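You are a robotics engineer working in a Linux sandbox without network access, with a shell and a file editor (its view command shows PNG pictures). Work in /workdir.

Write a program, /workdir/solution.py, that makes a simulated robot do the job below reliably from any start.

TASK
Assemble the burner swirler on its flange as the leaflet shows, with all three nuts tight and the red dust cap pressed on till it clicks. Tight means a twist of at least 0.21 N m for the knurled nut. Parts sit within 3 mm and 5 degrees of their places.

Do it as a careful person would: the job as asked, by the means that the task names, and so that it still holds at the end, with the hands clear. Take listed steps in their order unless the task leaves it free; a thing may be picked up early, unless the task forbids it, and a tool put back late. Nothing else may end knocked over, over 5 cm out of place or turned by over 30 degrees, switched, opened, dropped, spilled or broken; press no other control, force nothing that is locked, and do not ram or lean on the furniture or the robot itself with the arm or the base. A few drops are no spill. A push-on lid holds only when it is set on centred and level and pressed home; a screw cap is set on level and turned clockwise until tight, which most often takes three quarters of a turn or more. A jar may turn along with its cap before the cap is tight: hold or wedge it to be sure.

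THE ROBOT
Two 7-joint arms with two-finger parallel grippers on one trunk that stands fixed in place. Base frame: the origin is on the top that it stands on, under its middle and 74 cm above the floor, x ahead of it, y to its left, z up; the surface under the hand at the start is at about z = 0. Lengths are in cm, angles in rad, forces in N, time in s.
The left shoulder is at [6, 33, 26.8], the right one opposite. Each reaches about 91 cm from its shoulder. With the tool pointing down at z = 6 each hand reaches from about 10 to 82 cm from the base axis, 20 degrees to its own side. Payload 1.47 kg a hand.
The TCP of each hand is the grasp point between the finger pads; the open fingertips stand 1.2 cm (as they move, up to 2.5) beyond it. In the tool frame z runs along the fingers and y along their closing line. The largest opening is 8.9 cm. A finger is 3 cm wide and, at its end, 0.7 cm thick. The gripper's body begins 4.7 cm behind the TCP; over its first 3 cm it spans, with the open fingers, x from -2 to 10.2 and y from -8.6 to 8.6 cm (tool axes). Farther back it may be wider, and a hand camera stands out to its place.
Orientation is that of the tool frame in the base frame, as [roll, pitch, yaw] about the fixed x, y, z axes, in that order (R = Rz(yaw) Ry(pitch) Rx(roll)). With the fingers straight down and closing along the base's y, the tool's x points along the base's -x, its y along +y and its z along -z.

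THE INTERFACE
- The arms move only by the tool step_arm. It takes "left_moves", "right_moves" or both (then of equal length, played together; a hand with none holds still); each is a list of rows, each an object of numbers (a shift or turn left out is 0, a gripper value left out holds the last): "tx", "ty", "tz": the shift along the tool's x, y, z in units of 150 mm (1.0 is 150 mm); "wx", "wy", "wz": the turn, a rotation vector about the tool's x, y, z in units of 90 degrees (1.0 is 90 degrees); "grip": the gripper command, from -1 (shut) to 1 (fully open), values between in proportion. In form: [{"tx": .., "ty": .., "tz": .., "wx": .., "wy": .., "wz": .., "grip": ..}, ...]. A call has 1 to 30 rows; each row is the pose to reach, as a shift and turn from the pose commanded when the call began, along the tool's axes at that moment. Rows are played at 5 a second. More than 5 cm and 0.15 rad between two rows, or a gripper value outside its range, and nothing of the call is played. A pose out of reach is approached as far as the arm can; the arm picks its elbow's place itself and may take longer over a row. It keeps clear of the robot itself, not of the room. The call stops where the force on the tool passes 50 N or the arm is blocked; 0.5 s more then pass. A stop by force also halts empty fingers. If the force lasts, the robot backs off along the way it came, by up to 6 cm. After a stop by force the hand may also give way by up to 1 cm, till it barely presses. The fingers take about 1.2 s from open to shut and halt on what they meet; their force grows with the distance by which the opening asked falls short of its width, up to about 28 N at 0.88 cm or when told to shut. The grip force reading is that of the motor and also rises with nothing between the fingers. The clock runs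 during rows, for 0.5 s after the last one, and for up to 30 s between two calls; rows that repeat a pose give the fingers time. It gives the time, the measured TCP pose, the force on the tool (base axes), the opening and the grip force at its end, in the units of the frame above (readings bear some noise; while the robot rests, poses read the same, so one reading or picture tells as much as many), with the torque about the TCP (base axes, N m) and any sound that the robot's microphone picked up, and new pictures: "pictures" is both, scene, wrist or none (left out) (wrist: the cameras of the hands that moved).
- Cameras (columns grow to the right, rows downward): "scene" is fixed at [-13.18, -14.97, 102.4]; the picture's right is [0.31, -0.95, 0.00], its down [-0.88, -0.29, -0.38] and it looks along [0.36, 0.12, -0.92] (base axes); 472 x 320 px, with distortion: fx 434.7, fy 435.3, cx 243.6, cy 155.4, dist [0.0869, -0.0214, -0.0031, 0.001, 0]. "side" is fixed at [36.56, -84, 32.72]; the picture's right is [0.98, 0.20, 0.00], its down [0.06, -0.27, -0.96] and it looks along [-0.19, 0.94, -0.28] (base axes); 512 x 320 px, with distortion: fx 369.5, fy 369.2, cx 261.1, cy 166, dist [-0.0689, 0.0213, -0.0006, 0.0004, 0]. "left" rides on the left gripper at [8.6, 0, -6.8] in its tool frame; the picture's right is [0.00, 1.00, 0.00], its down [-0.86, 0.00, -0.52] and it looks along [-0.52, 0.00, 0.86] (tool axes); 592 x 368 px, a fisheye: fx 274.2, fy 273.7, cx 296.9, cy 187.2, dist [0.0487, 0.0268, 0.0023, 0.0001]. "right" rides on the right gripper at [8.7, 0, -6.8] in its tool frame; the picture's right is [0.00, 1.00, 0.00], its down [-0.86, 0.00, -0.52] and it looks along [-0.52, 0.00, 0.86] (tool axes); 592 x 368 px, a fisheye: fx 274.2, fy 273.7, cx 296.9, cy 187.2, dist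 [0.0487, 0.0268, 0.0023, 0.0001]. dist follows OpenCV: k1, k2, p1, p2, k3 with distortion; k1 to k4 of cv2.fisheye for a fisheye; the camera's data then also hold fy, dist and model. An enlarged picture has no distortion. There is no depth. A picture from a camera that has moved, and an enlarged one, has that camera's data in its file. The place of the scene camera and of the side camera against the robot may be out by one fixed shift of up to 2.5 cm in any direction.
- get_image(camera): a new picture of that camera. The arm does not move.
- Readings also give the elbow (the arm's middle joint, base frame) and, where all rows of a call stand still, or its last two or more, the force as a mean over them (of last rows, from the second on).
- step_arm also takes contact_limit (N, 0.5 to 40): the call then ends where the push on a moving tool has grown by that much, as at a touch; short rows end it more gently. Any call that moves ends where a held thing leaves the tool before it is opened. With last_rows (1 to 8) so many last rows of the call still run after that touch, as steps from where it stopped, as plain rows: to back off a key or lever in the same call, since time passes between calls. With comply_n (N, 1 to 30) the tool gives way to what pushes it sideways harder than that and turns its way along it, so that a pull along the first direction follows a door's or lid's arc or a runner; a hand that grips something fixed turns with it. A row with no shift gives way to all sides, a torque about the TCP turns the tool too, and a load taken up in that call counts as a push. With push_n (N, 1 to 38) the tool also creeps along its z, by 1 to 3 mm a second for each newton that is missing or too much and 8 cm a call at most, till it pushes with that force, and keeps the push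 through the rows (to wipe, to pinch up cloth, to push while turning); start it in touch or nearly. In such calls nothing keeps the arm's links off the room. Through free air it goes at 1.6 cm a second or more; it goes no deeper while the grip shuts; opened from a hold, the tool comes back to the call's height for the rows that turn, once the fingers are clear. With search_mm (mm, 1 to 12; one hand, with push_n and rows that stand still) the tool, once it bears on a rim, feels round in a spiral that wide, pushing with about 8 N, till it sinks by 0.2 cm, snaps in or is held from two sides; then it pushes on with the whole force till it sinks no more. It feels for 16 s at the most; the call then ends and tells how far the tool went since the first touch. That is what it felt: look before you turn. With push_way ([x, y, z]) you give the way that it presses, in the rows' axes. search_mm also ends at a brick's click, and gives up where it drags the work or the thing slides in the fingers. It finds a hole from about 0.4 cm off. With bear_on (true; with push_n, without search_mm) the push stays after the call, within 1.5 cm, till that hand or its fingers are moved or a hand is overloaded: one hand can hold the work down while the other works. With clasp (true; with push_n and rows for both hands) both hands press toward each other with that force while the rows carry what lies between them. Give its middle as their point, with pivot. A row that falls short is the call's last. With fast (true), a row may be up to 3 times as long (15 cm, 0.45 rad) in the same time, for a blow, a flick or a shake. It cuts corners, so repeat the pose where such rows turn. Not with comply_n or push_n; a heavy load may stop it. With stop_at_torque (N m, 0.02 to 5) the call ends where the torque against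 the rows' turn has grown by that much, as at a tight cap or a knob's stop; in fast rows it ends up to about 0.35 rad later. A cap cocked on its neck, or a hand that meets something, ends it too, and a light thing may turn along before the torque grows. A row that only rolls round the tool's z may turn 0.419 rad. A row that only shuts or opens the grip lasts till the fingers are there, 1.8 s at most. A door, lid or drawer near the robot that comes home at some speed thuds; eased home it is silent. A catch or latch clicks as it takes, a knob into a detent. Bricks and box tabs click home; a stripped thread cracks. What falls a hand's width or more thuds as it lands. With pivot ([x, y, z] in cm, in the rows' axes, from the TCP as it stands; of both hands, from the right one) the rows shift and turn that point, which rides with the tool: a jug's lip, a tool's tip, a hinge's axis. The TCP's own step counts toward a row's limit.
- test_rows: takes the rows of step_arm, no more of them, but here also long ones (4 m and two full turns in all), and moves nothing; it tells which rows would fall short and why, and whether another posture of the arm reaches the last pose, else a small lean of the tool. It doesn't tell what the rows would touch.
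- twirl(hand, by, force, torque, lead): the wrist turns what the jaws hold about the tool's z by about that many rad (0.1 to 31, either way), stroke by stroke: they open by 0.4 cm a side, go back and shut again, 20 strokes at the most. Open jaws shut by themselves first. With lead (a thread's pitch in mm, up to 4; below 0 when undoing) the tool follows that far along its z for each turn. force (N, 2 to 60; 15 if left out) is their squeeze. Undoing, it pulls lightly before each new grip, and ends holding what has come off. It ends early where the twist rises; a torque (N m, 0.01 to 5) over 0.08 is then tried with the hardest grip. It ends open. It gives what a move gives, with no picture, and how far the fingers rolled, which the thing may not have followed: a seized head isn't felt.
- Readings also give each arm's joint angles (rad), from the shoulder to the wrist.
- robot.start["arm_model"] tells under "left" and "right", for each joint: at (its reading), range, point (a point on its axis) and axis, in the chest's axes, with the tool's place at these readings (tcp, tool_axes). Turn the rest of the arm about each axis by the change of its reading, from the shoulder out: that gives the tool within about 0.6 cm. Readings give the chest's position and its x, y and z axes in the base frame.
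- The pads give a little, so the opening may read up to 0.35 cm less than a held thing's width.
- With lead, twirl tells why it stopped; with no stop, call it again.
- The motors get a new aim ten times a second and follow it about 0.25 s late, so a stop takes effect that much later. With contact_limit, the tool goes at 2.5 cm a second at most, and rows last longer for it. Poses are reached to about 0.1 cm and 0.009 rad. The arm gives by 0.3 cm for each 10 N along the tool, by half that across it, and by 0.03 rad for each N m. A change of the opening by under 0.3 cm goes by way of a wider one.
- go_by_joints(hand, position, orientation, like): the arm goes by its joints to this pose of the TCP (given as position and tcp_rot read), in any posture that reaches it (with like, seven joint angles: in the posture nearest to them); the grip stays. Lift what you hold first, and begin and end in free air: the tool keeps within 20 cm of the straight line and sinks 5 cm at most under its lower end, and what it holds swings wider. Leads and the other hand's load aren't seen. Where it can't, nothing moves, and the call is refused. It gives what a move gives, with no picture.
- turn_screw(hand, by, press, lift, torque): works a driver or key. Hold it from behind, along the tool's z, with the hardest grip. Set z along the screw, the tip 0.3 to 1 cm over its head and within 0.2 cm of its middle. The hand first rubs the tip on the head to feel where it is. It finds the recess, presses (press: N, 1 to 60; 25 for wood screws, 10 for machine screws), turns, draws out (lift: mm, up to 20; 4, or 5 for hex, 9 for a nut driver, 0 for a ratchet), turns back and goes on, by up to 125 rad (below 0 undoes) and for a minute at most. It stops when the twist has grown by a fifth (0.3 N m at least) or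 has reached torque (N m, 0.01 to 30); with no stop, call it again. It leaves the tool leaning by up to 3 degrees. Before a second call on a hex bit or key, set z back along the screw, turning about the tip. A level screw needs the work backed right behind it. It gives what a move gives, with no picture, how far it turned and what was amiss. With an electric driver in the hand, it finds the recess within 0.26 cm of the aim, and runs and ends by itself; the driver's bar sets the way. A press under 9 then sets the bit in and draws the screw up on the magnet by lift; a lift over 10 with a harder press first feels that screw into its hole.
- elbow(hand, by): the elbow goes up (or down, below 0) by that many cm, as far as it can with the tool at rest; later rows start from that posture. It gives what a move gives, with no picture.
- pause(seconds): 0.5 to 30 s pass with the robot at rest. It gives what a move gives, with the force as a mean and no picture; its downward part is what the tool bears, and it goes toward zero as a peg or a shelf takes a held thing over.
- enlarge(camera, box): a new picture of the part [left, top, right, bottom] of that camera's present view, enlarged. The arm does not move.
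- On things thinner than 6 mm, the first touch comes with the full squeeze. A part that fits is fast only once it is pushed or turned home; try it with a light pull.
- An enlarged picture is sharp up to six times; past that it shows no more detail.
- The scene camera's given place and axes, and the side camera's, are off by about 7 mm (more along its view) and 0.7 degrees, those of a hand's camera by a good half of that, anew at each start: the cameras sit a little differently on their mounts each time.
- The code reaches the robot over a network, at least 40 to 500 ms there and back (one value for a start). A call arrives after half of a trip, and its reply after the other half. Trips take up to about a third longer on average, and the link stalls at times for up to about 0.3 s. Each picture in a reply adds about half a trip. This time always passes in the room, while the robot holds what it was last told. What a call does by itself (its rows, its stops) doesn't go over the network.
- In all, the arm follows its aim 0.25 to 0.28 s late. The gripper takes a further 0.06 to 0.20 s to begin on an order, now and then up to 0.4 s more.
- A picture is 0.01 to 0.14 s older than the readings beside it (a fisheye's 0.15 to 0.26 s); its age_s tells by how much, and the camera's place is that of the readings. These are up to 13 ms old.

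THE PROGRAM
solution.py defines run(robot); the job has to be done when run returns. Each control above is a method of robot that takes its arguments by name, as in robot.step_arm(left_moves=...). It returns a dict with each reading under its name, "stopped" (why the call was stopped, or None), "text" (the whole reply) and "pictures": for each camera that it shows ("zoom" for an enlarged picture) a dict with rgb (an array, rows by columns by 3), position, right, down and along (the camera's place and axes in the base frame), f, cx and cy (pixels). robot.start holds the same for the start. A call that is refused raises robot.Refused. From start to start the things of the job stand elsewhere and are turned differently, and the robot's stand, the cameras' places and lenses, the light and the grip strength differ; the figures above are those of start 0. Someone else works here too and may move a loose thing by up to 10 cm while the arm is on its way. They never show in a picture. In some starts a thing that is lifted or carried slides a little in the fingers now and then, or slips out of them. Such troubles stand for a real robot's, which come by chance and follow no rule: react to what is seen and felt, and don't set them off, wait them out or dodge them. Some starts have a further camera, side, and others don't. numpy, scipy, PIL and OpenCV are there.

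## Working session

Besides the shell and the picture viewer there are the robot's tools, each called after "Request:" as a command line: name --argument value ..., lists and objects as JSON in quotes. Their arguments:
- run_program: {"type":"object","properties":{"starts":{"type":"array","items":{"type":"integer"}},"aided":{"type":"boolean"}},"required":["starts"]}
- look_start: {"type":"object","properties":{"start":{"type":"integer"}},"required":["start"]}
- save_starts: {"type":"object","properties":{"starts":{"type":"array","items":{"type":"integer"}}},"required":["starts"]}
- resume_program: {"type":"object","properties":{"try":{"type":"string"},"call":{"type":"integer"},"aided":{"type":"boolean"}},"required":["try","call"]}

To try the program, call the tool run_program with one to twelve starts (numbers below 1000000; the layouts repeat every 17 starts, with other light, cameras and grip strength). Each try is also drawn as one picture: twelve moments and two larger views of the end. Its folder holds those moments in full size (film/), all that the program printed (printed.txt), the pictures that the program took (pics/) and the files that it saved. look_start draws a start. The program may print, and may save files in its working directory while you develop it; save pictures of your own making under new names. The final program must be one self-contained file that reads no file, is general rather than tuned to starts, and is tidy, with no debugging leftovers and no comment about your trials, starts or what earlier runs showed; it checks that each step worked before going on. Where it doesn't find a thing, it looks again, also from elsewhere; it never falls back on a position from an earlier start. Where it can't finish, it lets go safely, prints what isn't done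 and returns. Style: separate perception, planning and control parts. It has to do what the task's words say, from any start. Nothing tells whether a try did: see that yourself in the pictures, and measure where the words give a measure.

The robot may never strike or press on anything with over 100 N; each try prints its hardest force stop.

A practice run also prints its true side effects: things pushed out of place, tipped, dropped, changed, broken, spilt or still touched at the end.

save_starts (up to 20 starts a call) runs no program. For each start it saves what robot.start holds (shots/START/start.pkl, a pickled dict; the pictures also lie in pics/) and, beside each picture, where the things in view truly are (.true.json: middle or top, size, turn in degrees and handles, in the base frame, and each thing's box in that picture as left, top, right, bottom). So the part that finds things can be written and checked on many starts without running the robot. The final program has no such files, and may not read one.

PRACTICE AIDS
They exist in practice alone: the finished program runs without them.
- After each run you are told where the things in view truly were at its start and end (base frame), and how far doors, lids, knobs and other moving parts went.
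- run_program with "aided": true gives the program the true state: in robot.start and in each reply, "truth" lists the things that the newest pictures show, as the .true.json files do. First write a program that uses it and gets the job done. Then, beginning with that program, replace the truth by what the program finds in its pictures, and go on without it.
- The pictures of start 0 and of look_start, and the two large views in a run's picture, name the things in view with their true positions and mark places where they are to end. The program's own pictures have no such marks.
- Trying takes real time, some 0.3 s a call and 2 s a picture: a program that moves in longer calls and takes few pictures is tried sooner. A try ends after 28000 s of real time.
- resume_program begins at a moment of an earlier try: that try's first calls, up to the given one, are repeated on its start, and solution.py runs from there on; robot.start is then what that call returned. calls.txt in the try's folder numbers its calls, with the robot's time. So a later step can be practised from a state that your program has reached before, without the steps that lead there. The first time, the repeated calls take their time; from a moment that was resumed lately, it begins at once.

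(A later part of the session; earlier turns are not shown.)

```bash
cd /workdir; cat src/30_planning.py src/35_grasps.py
```

```text
# ======================================================================
# Planning: what is in the way, which posture reaches a pose, and by which route
# ======================================================================

@dataclass
class Reach:
    """A posture for the first of some poses, the room left round the arm in all of them, and its cost."""
    T: np.ndarray
    q: np.ndarray
    clearance: float
    cost: float


def ball_gaps(middles, radii, others):
    """For each posture, the least gap between its balls (n, m, 3) and other balls, fixed or per posture."""
    squares = ((middles ** 2).sum(-1)[..., None] + (others[..., :3] ** 2).sum(-1)[..., None, :]
               - 2 * middles @ np.swapaxes(others[..., :3], -1, -2))
    return (np.sqrt(np.maximum(squares, 0)) - radii[:, None] - others[..., None, :, 3]).min((1, 2))


def body_balls(arm, q, opening, column=True):
    hand = hand_balls(opening)
    return np.vstack([np.c_[arm.balls(arm.frames(q))[0], arm.radii], arm.column if column else arm.column[:0],
                      np.c_[apply(arm.tool(q), hand[:, :3]), hand[:, 3]]])


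class Planner:
    """Plans for one arm while the other stands still."""

    ROLLS = np.arange(-2.9, 2.95, 0.145)
    AMPLE = 3.0   # more clearance than this is worth nothing

    def __init__(self, arm, room, other_balls, opening, load=None, touched=()):
        """load: points of what the hand holds, in the tool's frame; touched: things that the hand may be at."""
        self.arm, self.room = arm, room
        self.fixed = np.vstack([pole_balls(), other_balls + [0, 0, 0, 1.5]])
        self.hand = hand_balls(opening)
        if load is not None:
            self.hand = np.vstack([self.hand, np.c_[load, np.zeros(len(load))]])
        self.solids = [(thing, thing.solid(), thing in touched) for thing in room.things]

    def hand_clearance(self, R, p):
        """The room left round the hand at tool poses R (n, 3, 3), p (n, 3)."""
        middles, radii = p[:, None] + self.hand[:, :3] @ R.transpose(0, 2, 1), self.hand[:, 3]
        gaps = self.room.distance(middles) - radii
        for thing, solid, touched in self.solids:
            near = (np.linalg.norm(middles - thing.T[:3, 3], axis=-1) < thing.kind.radius + 14) & (radii >= 0.1 * touched)
            if near.any():
                gap = solid.distance(middles[near]) - radii[np.nonzero(near)[1]]
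                gaps[near] = np.minimum(gaps[near], 15 * gap + 2 if touched else 2 * gap - 0.5)
        gaps = np.minimum(gaps.min(1), ball_gaps(middles, radii, np.vstack([self.fixed, self.arm.column])))
        return np.where((middles[..., 2] - radii).min(1) < -0.1, -9.0, gaps)

    def arm_clearance(self, q):
        """The room left round the links, and between the hand and the upper arm, in postures (n, 7)."""
        arm, frames = self.arm, self.arm.frames(q)
        middles, (R, p) = arm.balls(frames), frames[7]
        bulky = self.hand[self.hand[:, 3] > 1]
        outer = np.concatenate([middles[:, arm.links > 4], p[:, None] + bulky[:, :3] @ R.transpose(0, 2, 1)], 1)
        outer_radii = np.r_[arm.radii[arm.links > 4], bulky[:, 3]]
        upper = np.concatenate([middles, np.broadcast_to(arm.radii[:, None], (len(p), len(arm.radii), 1))], -1)
        return np.min([(np.minimum(self.room.distance(middles), middles[..., 2] - 8) - arm.radii).min(1),
                       ball_gaps(middles, arm.radii, self.fixed),
                       ball_gaps(outer, outer_radii, arm.column[:5]),
                       ball_gaps(outer, outer_radii, upper[:, :6])], 0)

    def clearance(self, q):
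        return np.minimum(self.arm_clearance(q), self.hand_clearance(*self.arm.frames(q)[7]))

    def reach(self, poses, near, roll=0.0):
        """The best posture that passes through poses, and can roll the tool that far either way; None if there is none."""
        arm, stack = self.arm, np.array(poses)
        hand = self.hand_clearance(stack[:, :3, :3], stack[:, :3, 3]).min()
        if hand < 0:
            return None
        q = np.array([arm.postures(T, self.ROLLS) for T in poses])
        q = q[:, np.isfinite(q).all((0, 2))]
        q = q[:, (np.abs(q - q[0]).max((0, 2)) < 1.2) & (np.abs(q[0, :, 4]) < 2.0)
              & (np.abs(q[0, :, 6]) < 2.9 - 1.15 * roll)]
        if not q.size:
            return None
        clearance = np.minimum(hand, self.arm_clearance(q.reshape(-1, 7)).reshape(q.shape[:2]).min(0))
        to_limit = np.minimum(q - arm.limits[:, 0], arm.limits[:, 1] - q).min((0, 2))
        cost = (np.maximum(self.AMPLE - clearance, 0) ** 2 + 0.8 * q[0, :, 4] ** 2 + 0.25 * np.abs(q[0, :, 2])
                + 0.15 * np.abs(q[0] - near).max(1) + 8 * np.maximum(0.25 - to_limit, 0)
                + 6 * np.maximum(0.9 - q[:, :, 3].min(0), 0) + 4 * np.abs(q - q[0]).max((0, 2)) ** 2)
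        cost[clearance < 0] = np.inf
        best = cost.argmin()
        return Reach(poses[0], q[0, best], clearance[best], cost[best]) if np.isfinite(cost[best]) else None

    def free(self, a, b, margin):
        """Whether the straight way between two postures keeps the margin, or what its ends have."""
        count = int(np.abs(b - a).max() / 0.035) + 4
        clearance = self.clearance(a + (b - a) * np.linspace(0, 1, count)[:, None])
        share = np.linspace(0, 1, count)
        ease = margin * np.abs(b - a).max() / 0.25
        needed = np.minimum(margin, np.minimum(clearance[0] + ease * share, clearance[-1] + ease * (1 - share)) - 0.4)
        return (clearance >= needed).all()

    def route(self, start, goal, trail=(), barred=()):
        """Postures that lead from start to goal by straight moves of the joints. trail: postures it has been in."""
        for margin in (2.0, 0.7):
            if ((tuple(start), tuple(goal)) not in barred) and self.free(start, goal, margin):
                return [goal]
            nodes = np.array([start, goal] + self.waypoints(start, goal, trail, margin))
            cost = 0.6 + np.abs(nodes[:, None] - nodes).max(-1)
            cost += 0.02 * self.arm.frames(nodes)[7][1][:, 2]
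            known = set()
            while True:
                length, before = dijkstra(np.where(np.isfinite(cost), cost, 0), indices=0, return_predecessors=True)
                if not np.isfinite(length[1]):
                    break
                path = [1]
                while path[0] != 0:
                    path.insert(0, before[path[0]])
                for leg in zip(path, path[1:]):
                    a, b = nodes[list(leg)]
                    if leg not in known and ((tuple(a), tuple(b)) in barred or not self.free(a, b, margin)):
                        cost[leg] = np.inf
                        break
                    known.add(leg)
                else:
                    return list(nodes[path[1:]])
        raise NoWay("no free way for the arm")

    def waypoints(self, start, goal, trail, margin):
        """Postures over, and drawn back from, both ends of a move, and some in the open between them."""
        arm, nodes = self.arm, list(trail)
        for q in (start, goal, (start + goal) / 2):
            T = arm.tool(q)
            out = unit((T[:3, 3] - arm.shoulder) * [1, 1, 0])
            shifts = [h * UP for h in (4, 9, 16, 26)] + [-8 * T[:3, 2]]
            shifts += [h * UP + d * out for h in (6, 18) for d in (-12, 10)]
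            for shift in shifts:
                options = arm.postures(moved(T, shift), q[6] + np.linspace(-0.6, 0.6, 9))
                if np.isfinite(options).any():
                    nodes.append(options[np.nanargmin(np.abs(options - q).sum(1))])
            nodes += [arm.upright(np.arctan2(out[1], out[0]), lean, bend, roll) for roll in (0.0, q[6])
                      for lean, bend in ((-1.05, 2.3), (-0.65, 2.2), (-0.2, 1.9))]
        nodes = np.array(nodes)
        nodes = nodes[((nodes > arm.limits[:, 0]) & (nodes < arm.limits[:, 1])).all(1)]
        return list(nodes[self.clearance(nodes) >= margin])


def cheapest(options):
    return min((option for option in options if option), key=lambda option: option.cost, default=None)


def plan_rest(planner, near, needed):
    """A posture in which an arm waits, drawn in and clear of the balls that the other arm needs."""
    arm = planner.arm
    q = np.array([arm.upright(azimuth, lean, bend, roll) for azimuth in np.arange(-10, 11) * PI / 12
                  for lean, bend in ((-0.85, 2.3), (-0.55, 2.25), (-0.25, 2.0)) for roll in (0, -PI / 2, PI / 2)])
    gaps = [ball_gaps(balls[None, :, :3], balls[:, 3], needed)[0]
            for balls in (body_balls(arm, posture, 8.9, column=False) for posture in q)]
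    cost = (2 * np.maximum(planner.AMPLE - planner.clearance(q), 0) ** 2 + 0.1 * np.maximum(14 - np.array(gaps), 0) ** 2
            + np.abs(q - near).max(1) + 0.5 * np.abs(q[:, 0]) + 0.2 * np.abs(q[:, 6]))
    return q[cost.argmin()]


def rank_viewpoints(camera, arm, points, lacking, screens):
    """Tool poses, best first, with how much detail each would add at points of the table that lack it."""
    ranked = []
    for radius in (22, 36, 50):
        for azimuth in np.arange(-5, 6) * PI / 7:
            for heading in azimuth + np.radians([-135, -45, 45, 135]):
                T = pose(arm.shoulder * [1, 1, 0] + polar(radius, azimuth, 32), pointing_down(heading))
                eye = T @ camera.mount
                shown = camera.lens.shows(apply(inverse(eye), points), border=12)
                detail = detail_at(points[shown], eye[:3, 3], camera.lens, screens + finger_shape(8.9).at(T))
                ranked.append((np.clip(detail - (ENOUGH_DETAIL - lacking[shown]), 0, lacking[shown]).sum(), T))
    return sorted(ranked, key=lambda entry: -entry[0])


# ======================================================================
# Planning: which hand holds a part, and how
# ======================================================================

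TILTS = np.radians([0, 12, 20, 28, 36])
RELEASE = 0.8           # how much wider than a part the fingers open to let it go
OVER_FLANGE = 11.5      # the height of a part's foot when it is brought over the flange


@dataclass
class Visit:
    """How a hand comes down to a spot: the tool's pose on the part, turned; and the posture rise cm over that."""
    spot: Spot
    turn: np.ndarray
    grasp: np.ndarray
    rise: float
    q: np.ndarray
    cost: float

    def tool(self, height=0.0):
        return raised(self.spot.pose() @ self.turn @ self.grasp, height)


def turns_of(kind):
    """The turns about its axis after which a part is as it was."""
    return [standing(0, 0, 0, yaw) for yaw in np.arange(0, 2 * PI - 0.01, kind.period or PI / 8)]


def grasp_of(kind, tilt=0.0):
    """The tool's pose in a part's frame. A tilted finger holds a low part near its lower corner."""
    R, slope = pointing_down(0, tilt), abs(np.sin(tilt)) + 1e-9
    offset = np.clip(1.55 - (kind.tips - 0.2) / slope, 0, 1.0)
    tip = max(kind.tips, 0.2 + (1.55 - offset) * slope) * UP + np.sign(tilt) * offset * R[:, 0]
    return pose(tip - fingertips(kind.width) * R[:, 2], R)


def plan_visit(planner, near, spot, turns, grasp, rise, roll=0.0):
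    """The cheapest way to come down to a spot with the grasp, turned by one of turns; None if there is none."""
    options = []
    for turn in turns:
        T = spot.pose() @ turn @ grasp
        reach = planner.reach([raised(T, rise), raised(T, rise / 2), T], near, roll)
        if reach:
            options.append(Visit(spot, turn, grasp, rise, reach.q, reach.cost + 0.01 * apart(T, pose(planner.arm.shoulder))))
    return cheapest(options)


def plan_pick(hand, kind, spots, grasp):
    return cheapest(plan_visit(hand.planner(kind.width + kind.play, touched=hand.rig.room.at(spot)), hand.joints(),
                               spot, turns_of(kind), grasp, kind.height - kind.tips + 5) for spot in spots)


def plan_put(hand, load, spots):
    """load: the part, with its pose in the tool's frame."""
    return cheapest(plan_visit(hand.planner(load.kind.width + RELEASE, load, [spot.thing]), hand.joints(),
                               spot, turns_of(load.kind), inverse(load.T), OVER_FLANGE - spot.pose()[2, 3]) for spot in spots)


def plan_transfer(hands, kind, sources, seats):
    """The hand, and its visits to a source and to a seat, that move one part most safely. Tilting costs extra."""
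    best, lowest = None, np.inf
    sides = np.arange(4) * PI / 6 if kind is COVER else [0.0]
    for tilt in sorted({*TILTS, *-TILTS}, key=abs):
        for hand in hands:
            extra = 14 * abs(tilt) + 0.5 * hand.resting
            for side in sides:
                grasp = standing(0, 0, 0, side) @ grasp_of(kind, tilt)
                pick = extra < lowest and plan_pick(hand, kind, sources, grasp)
                put = pick and extra + pick.cost < lowest and plan_put(hand, Thing(kind, inverse(grasp)), seats)
                if put and extra + pick.cost + put.cost < lowest:
                    best, lowest = (hand, pick, put), extra + pick.cost + put.cost
    if not best:
        raise Failed(f"no hand can bring the {kind.name} to its place")
    return best


def plan_strokes(hands, spot):
    """The hand, its visit to a nut in the middle of a stroke, and how far it can roll from there either way."""
    grasp = grasp_of(NUT)
    for roll in (1.64, 1.2, 0.8, 0.4):
        options = []
        for hand in hands:
            planner = hand.planner(NUT.width + RELEASE, touched=[spot.thing])
            sweeps = [(turn, np.array([spot.pose() @ turn @ standing(0, 0, 0, yaw) @ grasp for yaw in span(roll, roll / 12)]))
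                      for turn in turns_of(NUT)]
            turns = [turn for turn, sweep in sweeps if planner.hand_clearance(sweep[:, :3, :3], sweep[:, :3, 3]).min() > 1.2]
            visit = plan_visit(planner, hand.joints(), spot, turns, grasp, 6.0, roll)
            if visit and visit.cost < (5 if roll > 0.5 else np.inf):
                options.append((visit.cost + 0.5 * abs(visit.q[6]) + 0.5 * hand.resting, hand, visit))
        if options:
            return *min(options, key=lambda option: option[0])[1:], roll
    raise Failed("no hand can turn a nut on that stud")


def plan_press(hands, spot):
    """The hand, and its visit, that bring the shut fingertips down on the middle of the cap."""
    grasp = pose((0, 0, CAP.height + fingertips(0)), pointing_down(0))
    visits = [(plan_visit(hand.planner(0.0, touched=[spot.thing]), hand.joints(), spot, turns_of(CAP), grasp, 5.0), hand)
              for hand in hands]
    options = [(visit.cost + 0.5 * hand.resting, hand, visit) for visit, hand in visits if visit]
    if not options:
        raise Failed("no hand can press on the cap")
    return min(options, key=lambda option: option[0])[1:]
```

```bash
cd /workdir; cat src/40_control.py src/50_survey_moves.py
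```

```text
# ======================================================================
# Control: one hand's moves, readings and pictures
# ======================================================================

class Rig:
    """The robot, its newest readings, and its two hands."""

    def __init__(self, robot):
        self.robot, self.readings, self.heard = robot, robot.start, []
        self.room = Room()
        self.hands = [Hand(self, name) for name in HANDS]
        self.feet = [Thing(POLE_FOOT, pose())] + [Thing(ARM_FOOT, standing(*h.arm.shoulder[:2])) for h in self.hands]

    def call(self, control, **arguments):
        reply = getattr(self.robot, control)(**arguments)
        if "clock" in reply and "left_position" in reply:
            self.readings = reply
        if reply.get("heard"):
            self.heard.append(str(reply["heard"]))
        return reply


class Hand:
    def __init__(self, rig, name):
        start = rig.robot.start
        self.rig, self.name = rig, name
        self.arm = Arm(start["arm_model"][name], start["chest position"])
        self.aim = self.tool()          # the pose last commanded
        self.camera = Camera(start["pictures"][name], self.aim)
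        self.load = None                # the Thing that it holds, with its pose in the tool's frame
        self.trail = []                 # the last postures that it travelled through
        self.resting = False
        self.still = True

    def reading(self, name):
        return np.array(self.rig.readings[f"{self.name}_{name}"], float)

    def tool(self):
        return pose(self.reading("position"), Rotation.from_euler("xyz", self.reading("tcp_rot")).as_matrix())

    def joints(self):
        return self.reading("joint angles")

    def opening(self):
        return float(self.reading("opening"))

    def holds(self, kind):
        """Whether the fingers stand as far apart as a part is wide."""
        return -0.38 < self.opening() - kind.width < 0.3

    def other(self):
        return next(hand for hand in self.rig.hands if hand is not self)

    def balls(self, q=None):
        return body_balls(self.arm, self.joints() if q is None else q, self.opening())

    def planner(self, opening=None, load=None, touched=(), alone=True):
        """alone: the other arm is taken to make way, which it does once the room is mapped."""
        room, other, load = self.rig.room, self.other(), load or self.load
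        return Planner(self.arm, room, other.arm.core if alone and room.mapped() else other.balls(),
                       self.opening() if opening is None else opening, load and load.solid().corners(), touched)

    # ---- moves

    def travel(self, q):
        """Goes to the posture q, once the other arm has made way for it there and a little lower."""
        there = self.balls(q)
        if self.rig.room.mapped():
            self.other().make_way(np.vstack([there, there - [0, 0, 8, 0], self.balls((q + self.joints()) / 2)]))
        self.follow_route(q)
        self.resting = False

    def make_way(self, needed):
        own = body_balls(self.arm, self.joints(), self.opening(), column=False)
        if not self.resting or ball_gaps(own[None, :, :3], own[:, 3], needed)[0] < 6:
            rest = plan_rest(self.planner(alone=False), self.joints(), needed)
            if np.abs(rest - self.joints()).max() > 0.1:
                self.follow_route(rest)
            self.resting = True

    def follow_route(self, q):
        """Goes by the joints, round what is in the way, to the posture q."""
        planner, barred, start = self.planner(alone=False), set(), self.joints()
        for _ in range(8):
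            for goal in planner.route(start, q, self.trail, barred):
                T = self.arm.tool(goal)
                try:
                    reply = self.rig.call("go_by_joints", hand=self.name, position=T[:3, 3].tolist(), like=goal.tolist(),
                                          orientation=Rotation.from_matrix(T[:3, :3]).as_euler("xyz").tolist())
                except self.rig.robot.Refused:
                    barred.add((tuple(start), tuple(goal)))
                    break
                self.trail = self.trail[-5:] + [start]
                self.aim, self.still, start = T, False, goal
                if reply["stopped"]:
                    self.aim = self.tool()
                    self.check_load(reply)
                    raise Failed(f"the {self.name} arm was stopped: {reply['stopped']}")
            else:
                return
        raise NoWay(f"the {self.name} arm refuses that posture")

    def visit(self, T):
        """Travels to a pose if it can be reached; returns whether it can."""
        option = self.planner().reach([T], self.joints())
        if not option:
            return False
        try:
            self.travel(option.q)
        except NoWay:
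            return False
        return True

    def rows(self, T, step, turn=0.14):
        way = inverse(self.aim) @ T
        shift, spin = way[:3, 3], Rotation.from_matrix(way[:3, :3]).as_rotvec()
        count = int(max(1, np.ceil(np.linalg.norm(shift) / step), np.ceil(np.linalg.norm(spin) / turn)))
        return [row(shift * i / count, spin * i / count) for i in range(1, count + 1)]

    def play(self, rows, **options):
        self.still = False
        reply = self.rig.call("step_arm", **{f"{self.name}_moves": rows}, **options)
        self.check_load(reply)
        return reply

    def check_load(self, reply):
        if self.load and ("left the tool" in str(reply["stopped"]) or self.opening() < self.load.kind.width - 0.38):
            load, self.load, self.aim = self.load, None, self.tool()
            raise Dropped(load.kind, self.aim @ load.T)

    def move(self, T, step=3.0, **options):
        """Goes straight to T; returns whether it got there without a stop."""
        rows = self.rows(T, step)
        if len(rows) > 30:
            way = inverse(self.aim) @ T
            half = self.aim @ twist(np.r_[way[:3, 3], Rotation.from_matrix(way[:3, :3]).as_rotvec()] / 2)
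            return self.move(half, step, **options) and self.move(T, step, **options)
        stopped = self.play(rows, **options)["stopped"]
        here = self.tool()
        if stopped and "row's line" in stopped:
            way = unit(T[:3, 3] - self.aim[:3, 3])
            self.aim = pose(self.aim[:3, 3] + way * (way @ (here - self.aim)[:3, 3]), here[:3, :3])
        elif stopped or np.linalg.norm((here - T)[:3, 3]) > 0.7:
            self.aim = here
        else:
            self.aim = T
            return True
        return False

    def lift(self, height, step=3.0, **options):
        """Goes straight up, or down for a height below 0."""
        return self.move(raised(self.aim, height), step, **options)

    def roll(self, angle, step=0.41, sink=0.0, **options):
        """Rolls the tool clockwise in rows of about step rad, going along its z by a little; returns the stop, if any."""
        count = int(max(1, np.ceil(abs(angle) / step - 1e-6), np.ceil(abs(sink) / 0.12)))
        shares = np.arange(1, count + 1) / count
        stopped = self.play([row((0, 0, sink * share), (0, 0, angle * share)) for share in shares], **options)["stopped"]
        self.aim = self.tool() if stopped else self.aim @ standing(0, 0, sink, angle)
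        return stopped

    def centre(self, T, tolerance):
        """Works off what the tool is level off T."""
        for _ in range(2):
            self.settle()
            miss = (T - self.tool())[:3, 3] * [1, 1, 0]
            if np.linalg.norm(miss) < tolerance:
                break
            self.move(pose(self.aim[:3, 3] + (1 if np.linalg.norm(miss) > 0.2 else 0.7) * miss, T[:3, :3]), 1.0)

    def feel_in(self, width, force):
        """Feels round in a spiral of that width in mm till what it holds sinks, and then pushes it down."""
        self.play([row()] * 3, push_n=force, search_mm=width, push_way=(-self.aim[2, :3]).tolist())
        self.aim = self.tool()

    def height_over(self, T):
        return self.tool()[2, 3] - T[2, 3]

    def grip(self, opening):
        self.play([{"grip": float(np.clip(opening / 4.45 - 1, -1, 1))}])

    def settle(self):
        if not self.still:
            self.rig.call("pause", seconds=0.5)
            self.still = True

    # ---- pictures

    def screens(self, thing):
        """All that may hide a thing from the camera."""
        others = [other for other in self.rig.room.things + self.rig.feet if other is not thing and apart(other.T, thing.T) < 30]
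        solids = sum((other.solid() for other in others), Shape())
        return solids + self.load.solid().at(self.tool()) if self.load and self.load is not thing else solids

    def look(self, points=None):
        """A view of all that the camera sees, or an enlarged one round points."""
        self.settle()
        lens, tool = self.camera.lens, self.tool()
        if points is None:
            picture = self.rig.call("get_image", camera=self.name)["pictures"][self.name]
        else:
            pixels = np.clip(lens.project(apply(inverse(tool @ self.camera.mount), points)), 0, lens.size)
            half = np.clip(np.ptp(pixels, axis=0).max() / 2 + 8, 50, lens.size.min() / 2)
            middle = np.clip((pixels.min(0) + pixels.max(0)) / 2, half, lens.size - half)
            box = [int(round(edge)) for edge in (*(middle - half), *(middle + half))]
            picture = self.rig.call("enlarge", camera=self.name, box=box)["pictures"]["zoom"]
        return View(picture, self.camera, tool, self.opening(), np.vstack([pole_balls(), self.balls(), self.other().balls()]))


def row(shift=(0, 0, 0), spin=(0, 0, 0)):
    return dict(zip(("tx", "ty", "tz", "wx", "wy", "wz"), [*map(float, np.divide(shift, 15)), *map(float, np.divide(spin, PI / 2))]))


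# ======================================================================
# Control: looking round
# ======================================================================

# Places close to the robot and high over the table from which each hand looks first, and its turns there.
LOOKOUTS = {"right": ((18, -14, 36), (135, 45, -45, -135)), "left": ((30, 30, 36), (-135, -45, 45, 135))}


def draw_in(hand):
    """Lifts the hand and brings it toward its shoulder, which is safe before anything is known of the room."""
    foot = hand.arm.shoulder * [1, 1, 0]
    out = (hand.aim[:3, 3] - foot) * [1, 1, 0]
    hand.move(raised(hand.aim, 36 - hand.aim[2, 3]), 4.5)
    hand.move(moved(hand.aim, -out * max(0, 1 - 30 / np.linalg.norm(out))), 4.5)


def circle_round(hand, position, turns, points=None):
    """Views from one place, with the camera turned by each of turns (degrees) from the way the arm reaches."""
    azimuth = np.arctan2(*(position - hand.arm.shoulder)[1::-1])
    return [hand.look(points) for turn in turns if hand.visit(pose(position, pointing_down(azimuth + np.radians(turn))))]


def look_round(rig):
    views = []
    for hand in rig.hands[::-1]:
        own = [] if hand.load else circle_round(hand, np.array(LOOKOUTS[hand.name][0], float), LOOKOUTS[hand.name][1])
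        hand.camera.blue = hand.camera.blue or table_blueness(own)
        views += own
    return views


def calibrate_hand(hand, flange):
    """Finds how the hand's camera sits on its mount, from views of the flange."""
    frame = apply(flange.T, (circle(10.4, 0) + circle(9.2, 7)).points)
    views = circle_round(hand, flange.T[:3, 3] + 30 * UP, (-120, 0, 120), frame)
    views += circle_round(hand, flange.T[:3, 3] + 16 * UP, (135, 45, -45, -135), frame)
    if len(views) < 3:
        raise Failed(f"the {hand.name} hand cannot look at the flange from enough sides")
    for reach in (1.8, 0.3):
        flange.T, quality = calibrate(hand.camera, views, FLANGE, flange.T, reach)
    if quality < 0.7:
        raise Failed(f"the {hand.name} camera does not show the flange clearly")


def look_further(rig, views, count):
    """Adds up to count views of those parts of the table that the views so far show poorly."""
    room = rig.room
    screens = sum((foot.solid() for foot in rig.feet), room.fixtures)
    for _ in range(count):
        points, lacking = TopView(views, room.table, room.size, 0.6, room.fixtures).wanting(screens)
        ranked = [(gain, T, hand) for hand in rig.hands if not hand.load
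                  for gain, T in rank_viewpoints(hand.camera, hand.arm, points, lacking, screens) if gain > 25]
        for _, T, hand in sorted(ranked, key=lambda entry: -entry[0]):
            if hand.visit(T):
                views.append(hand.look())
                break
        else:
            return


def survey(rig):
    """Maps the room, calibrates both cameras and finds the things of the job."""
    for hand in rig.hands:
        draw_in(hand)
    views = look_round(rig)
    rig.room, top = map_room(views, rig.feet, KIT[:1])
    if not rig.room.things:
        raise Failed("the flange was not found")
    flange = rig.room.things[0]
    for hand in rig.hands:
        calibrate_hand(hand, flange)
    rig.room, top = map_room(views, rig.feet, [], [flange])
    look_further(rig, views, 5)
    rig.room, top = map_room(views, rig.feet, KIT[1:], [flange])
    for thing in rig.room.things[1:]:
        if thing.kind is RACK:
            thing.carries = [(VANE, pocket) for pocket in POCKETS]
        if thing.kind.period:
            top.orient(thing)


def search(rig, kind, near):
    """Looks for one more thing of a kind: from over the pose near, then from all round. Returns it and the top view."""
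    room, views = rig.room, []

    def from_near():
        hand = min((hand for hand in rig.hands if not hand.load), key=lambda hand: apart(near, pose(hand.arm.shoulder)))
        out = (near[:3, 3] - hand.arm.shoulder) * [1, 1, 0]
        place = hand.arm.shoulder * [1, 1, 0] + unit(out) * np.clip(np.linalg.norm(out) - 6, 22, 55) + 30 * UP
        views.extend(circle_round(hand, place, (135, 45, -45, -135)))

    for look in (from_near, lambda: views.extend(look_round(rig)), lambda: look_further(rig, views, 5)):
        look()
        if views:
            top = TopView(views, room.table, room.size, 0.3, room.fixtures)
            for thing in top.find(kind, 1, room.things + rig.feet):
                return thing, top
    raise Failed(f"the {kind.name} was not found")


def find_again(rig, thing):
    """Finds a thing that is no longer where it was."""
    rig.room.things.remove(thing)
    try:
        found, top = search(rig, thing.kind, thing.T)
    finally:
        rig.room.things.append(thing)
    thing.T = found.T if thing.kind.oblong else pose(found.T[:3, 3], thing.T[:3, :3])
    if thing.kind.period:
        top.orient(thing)
```

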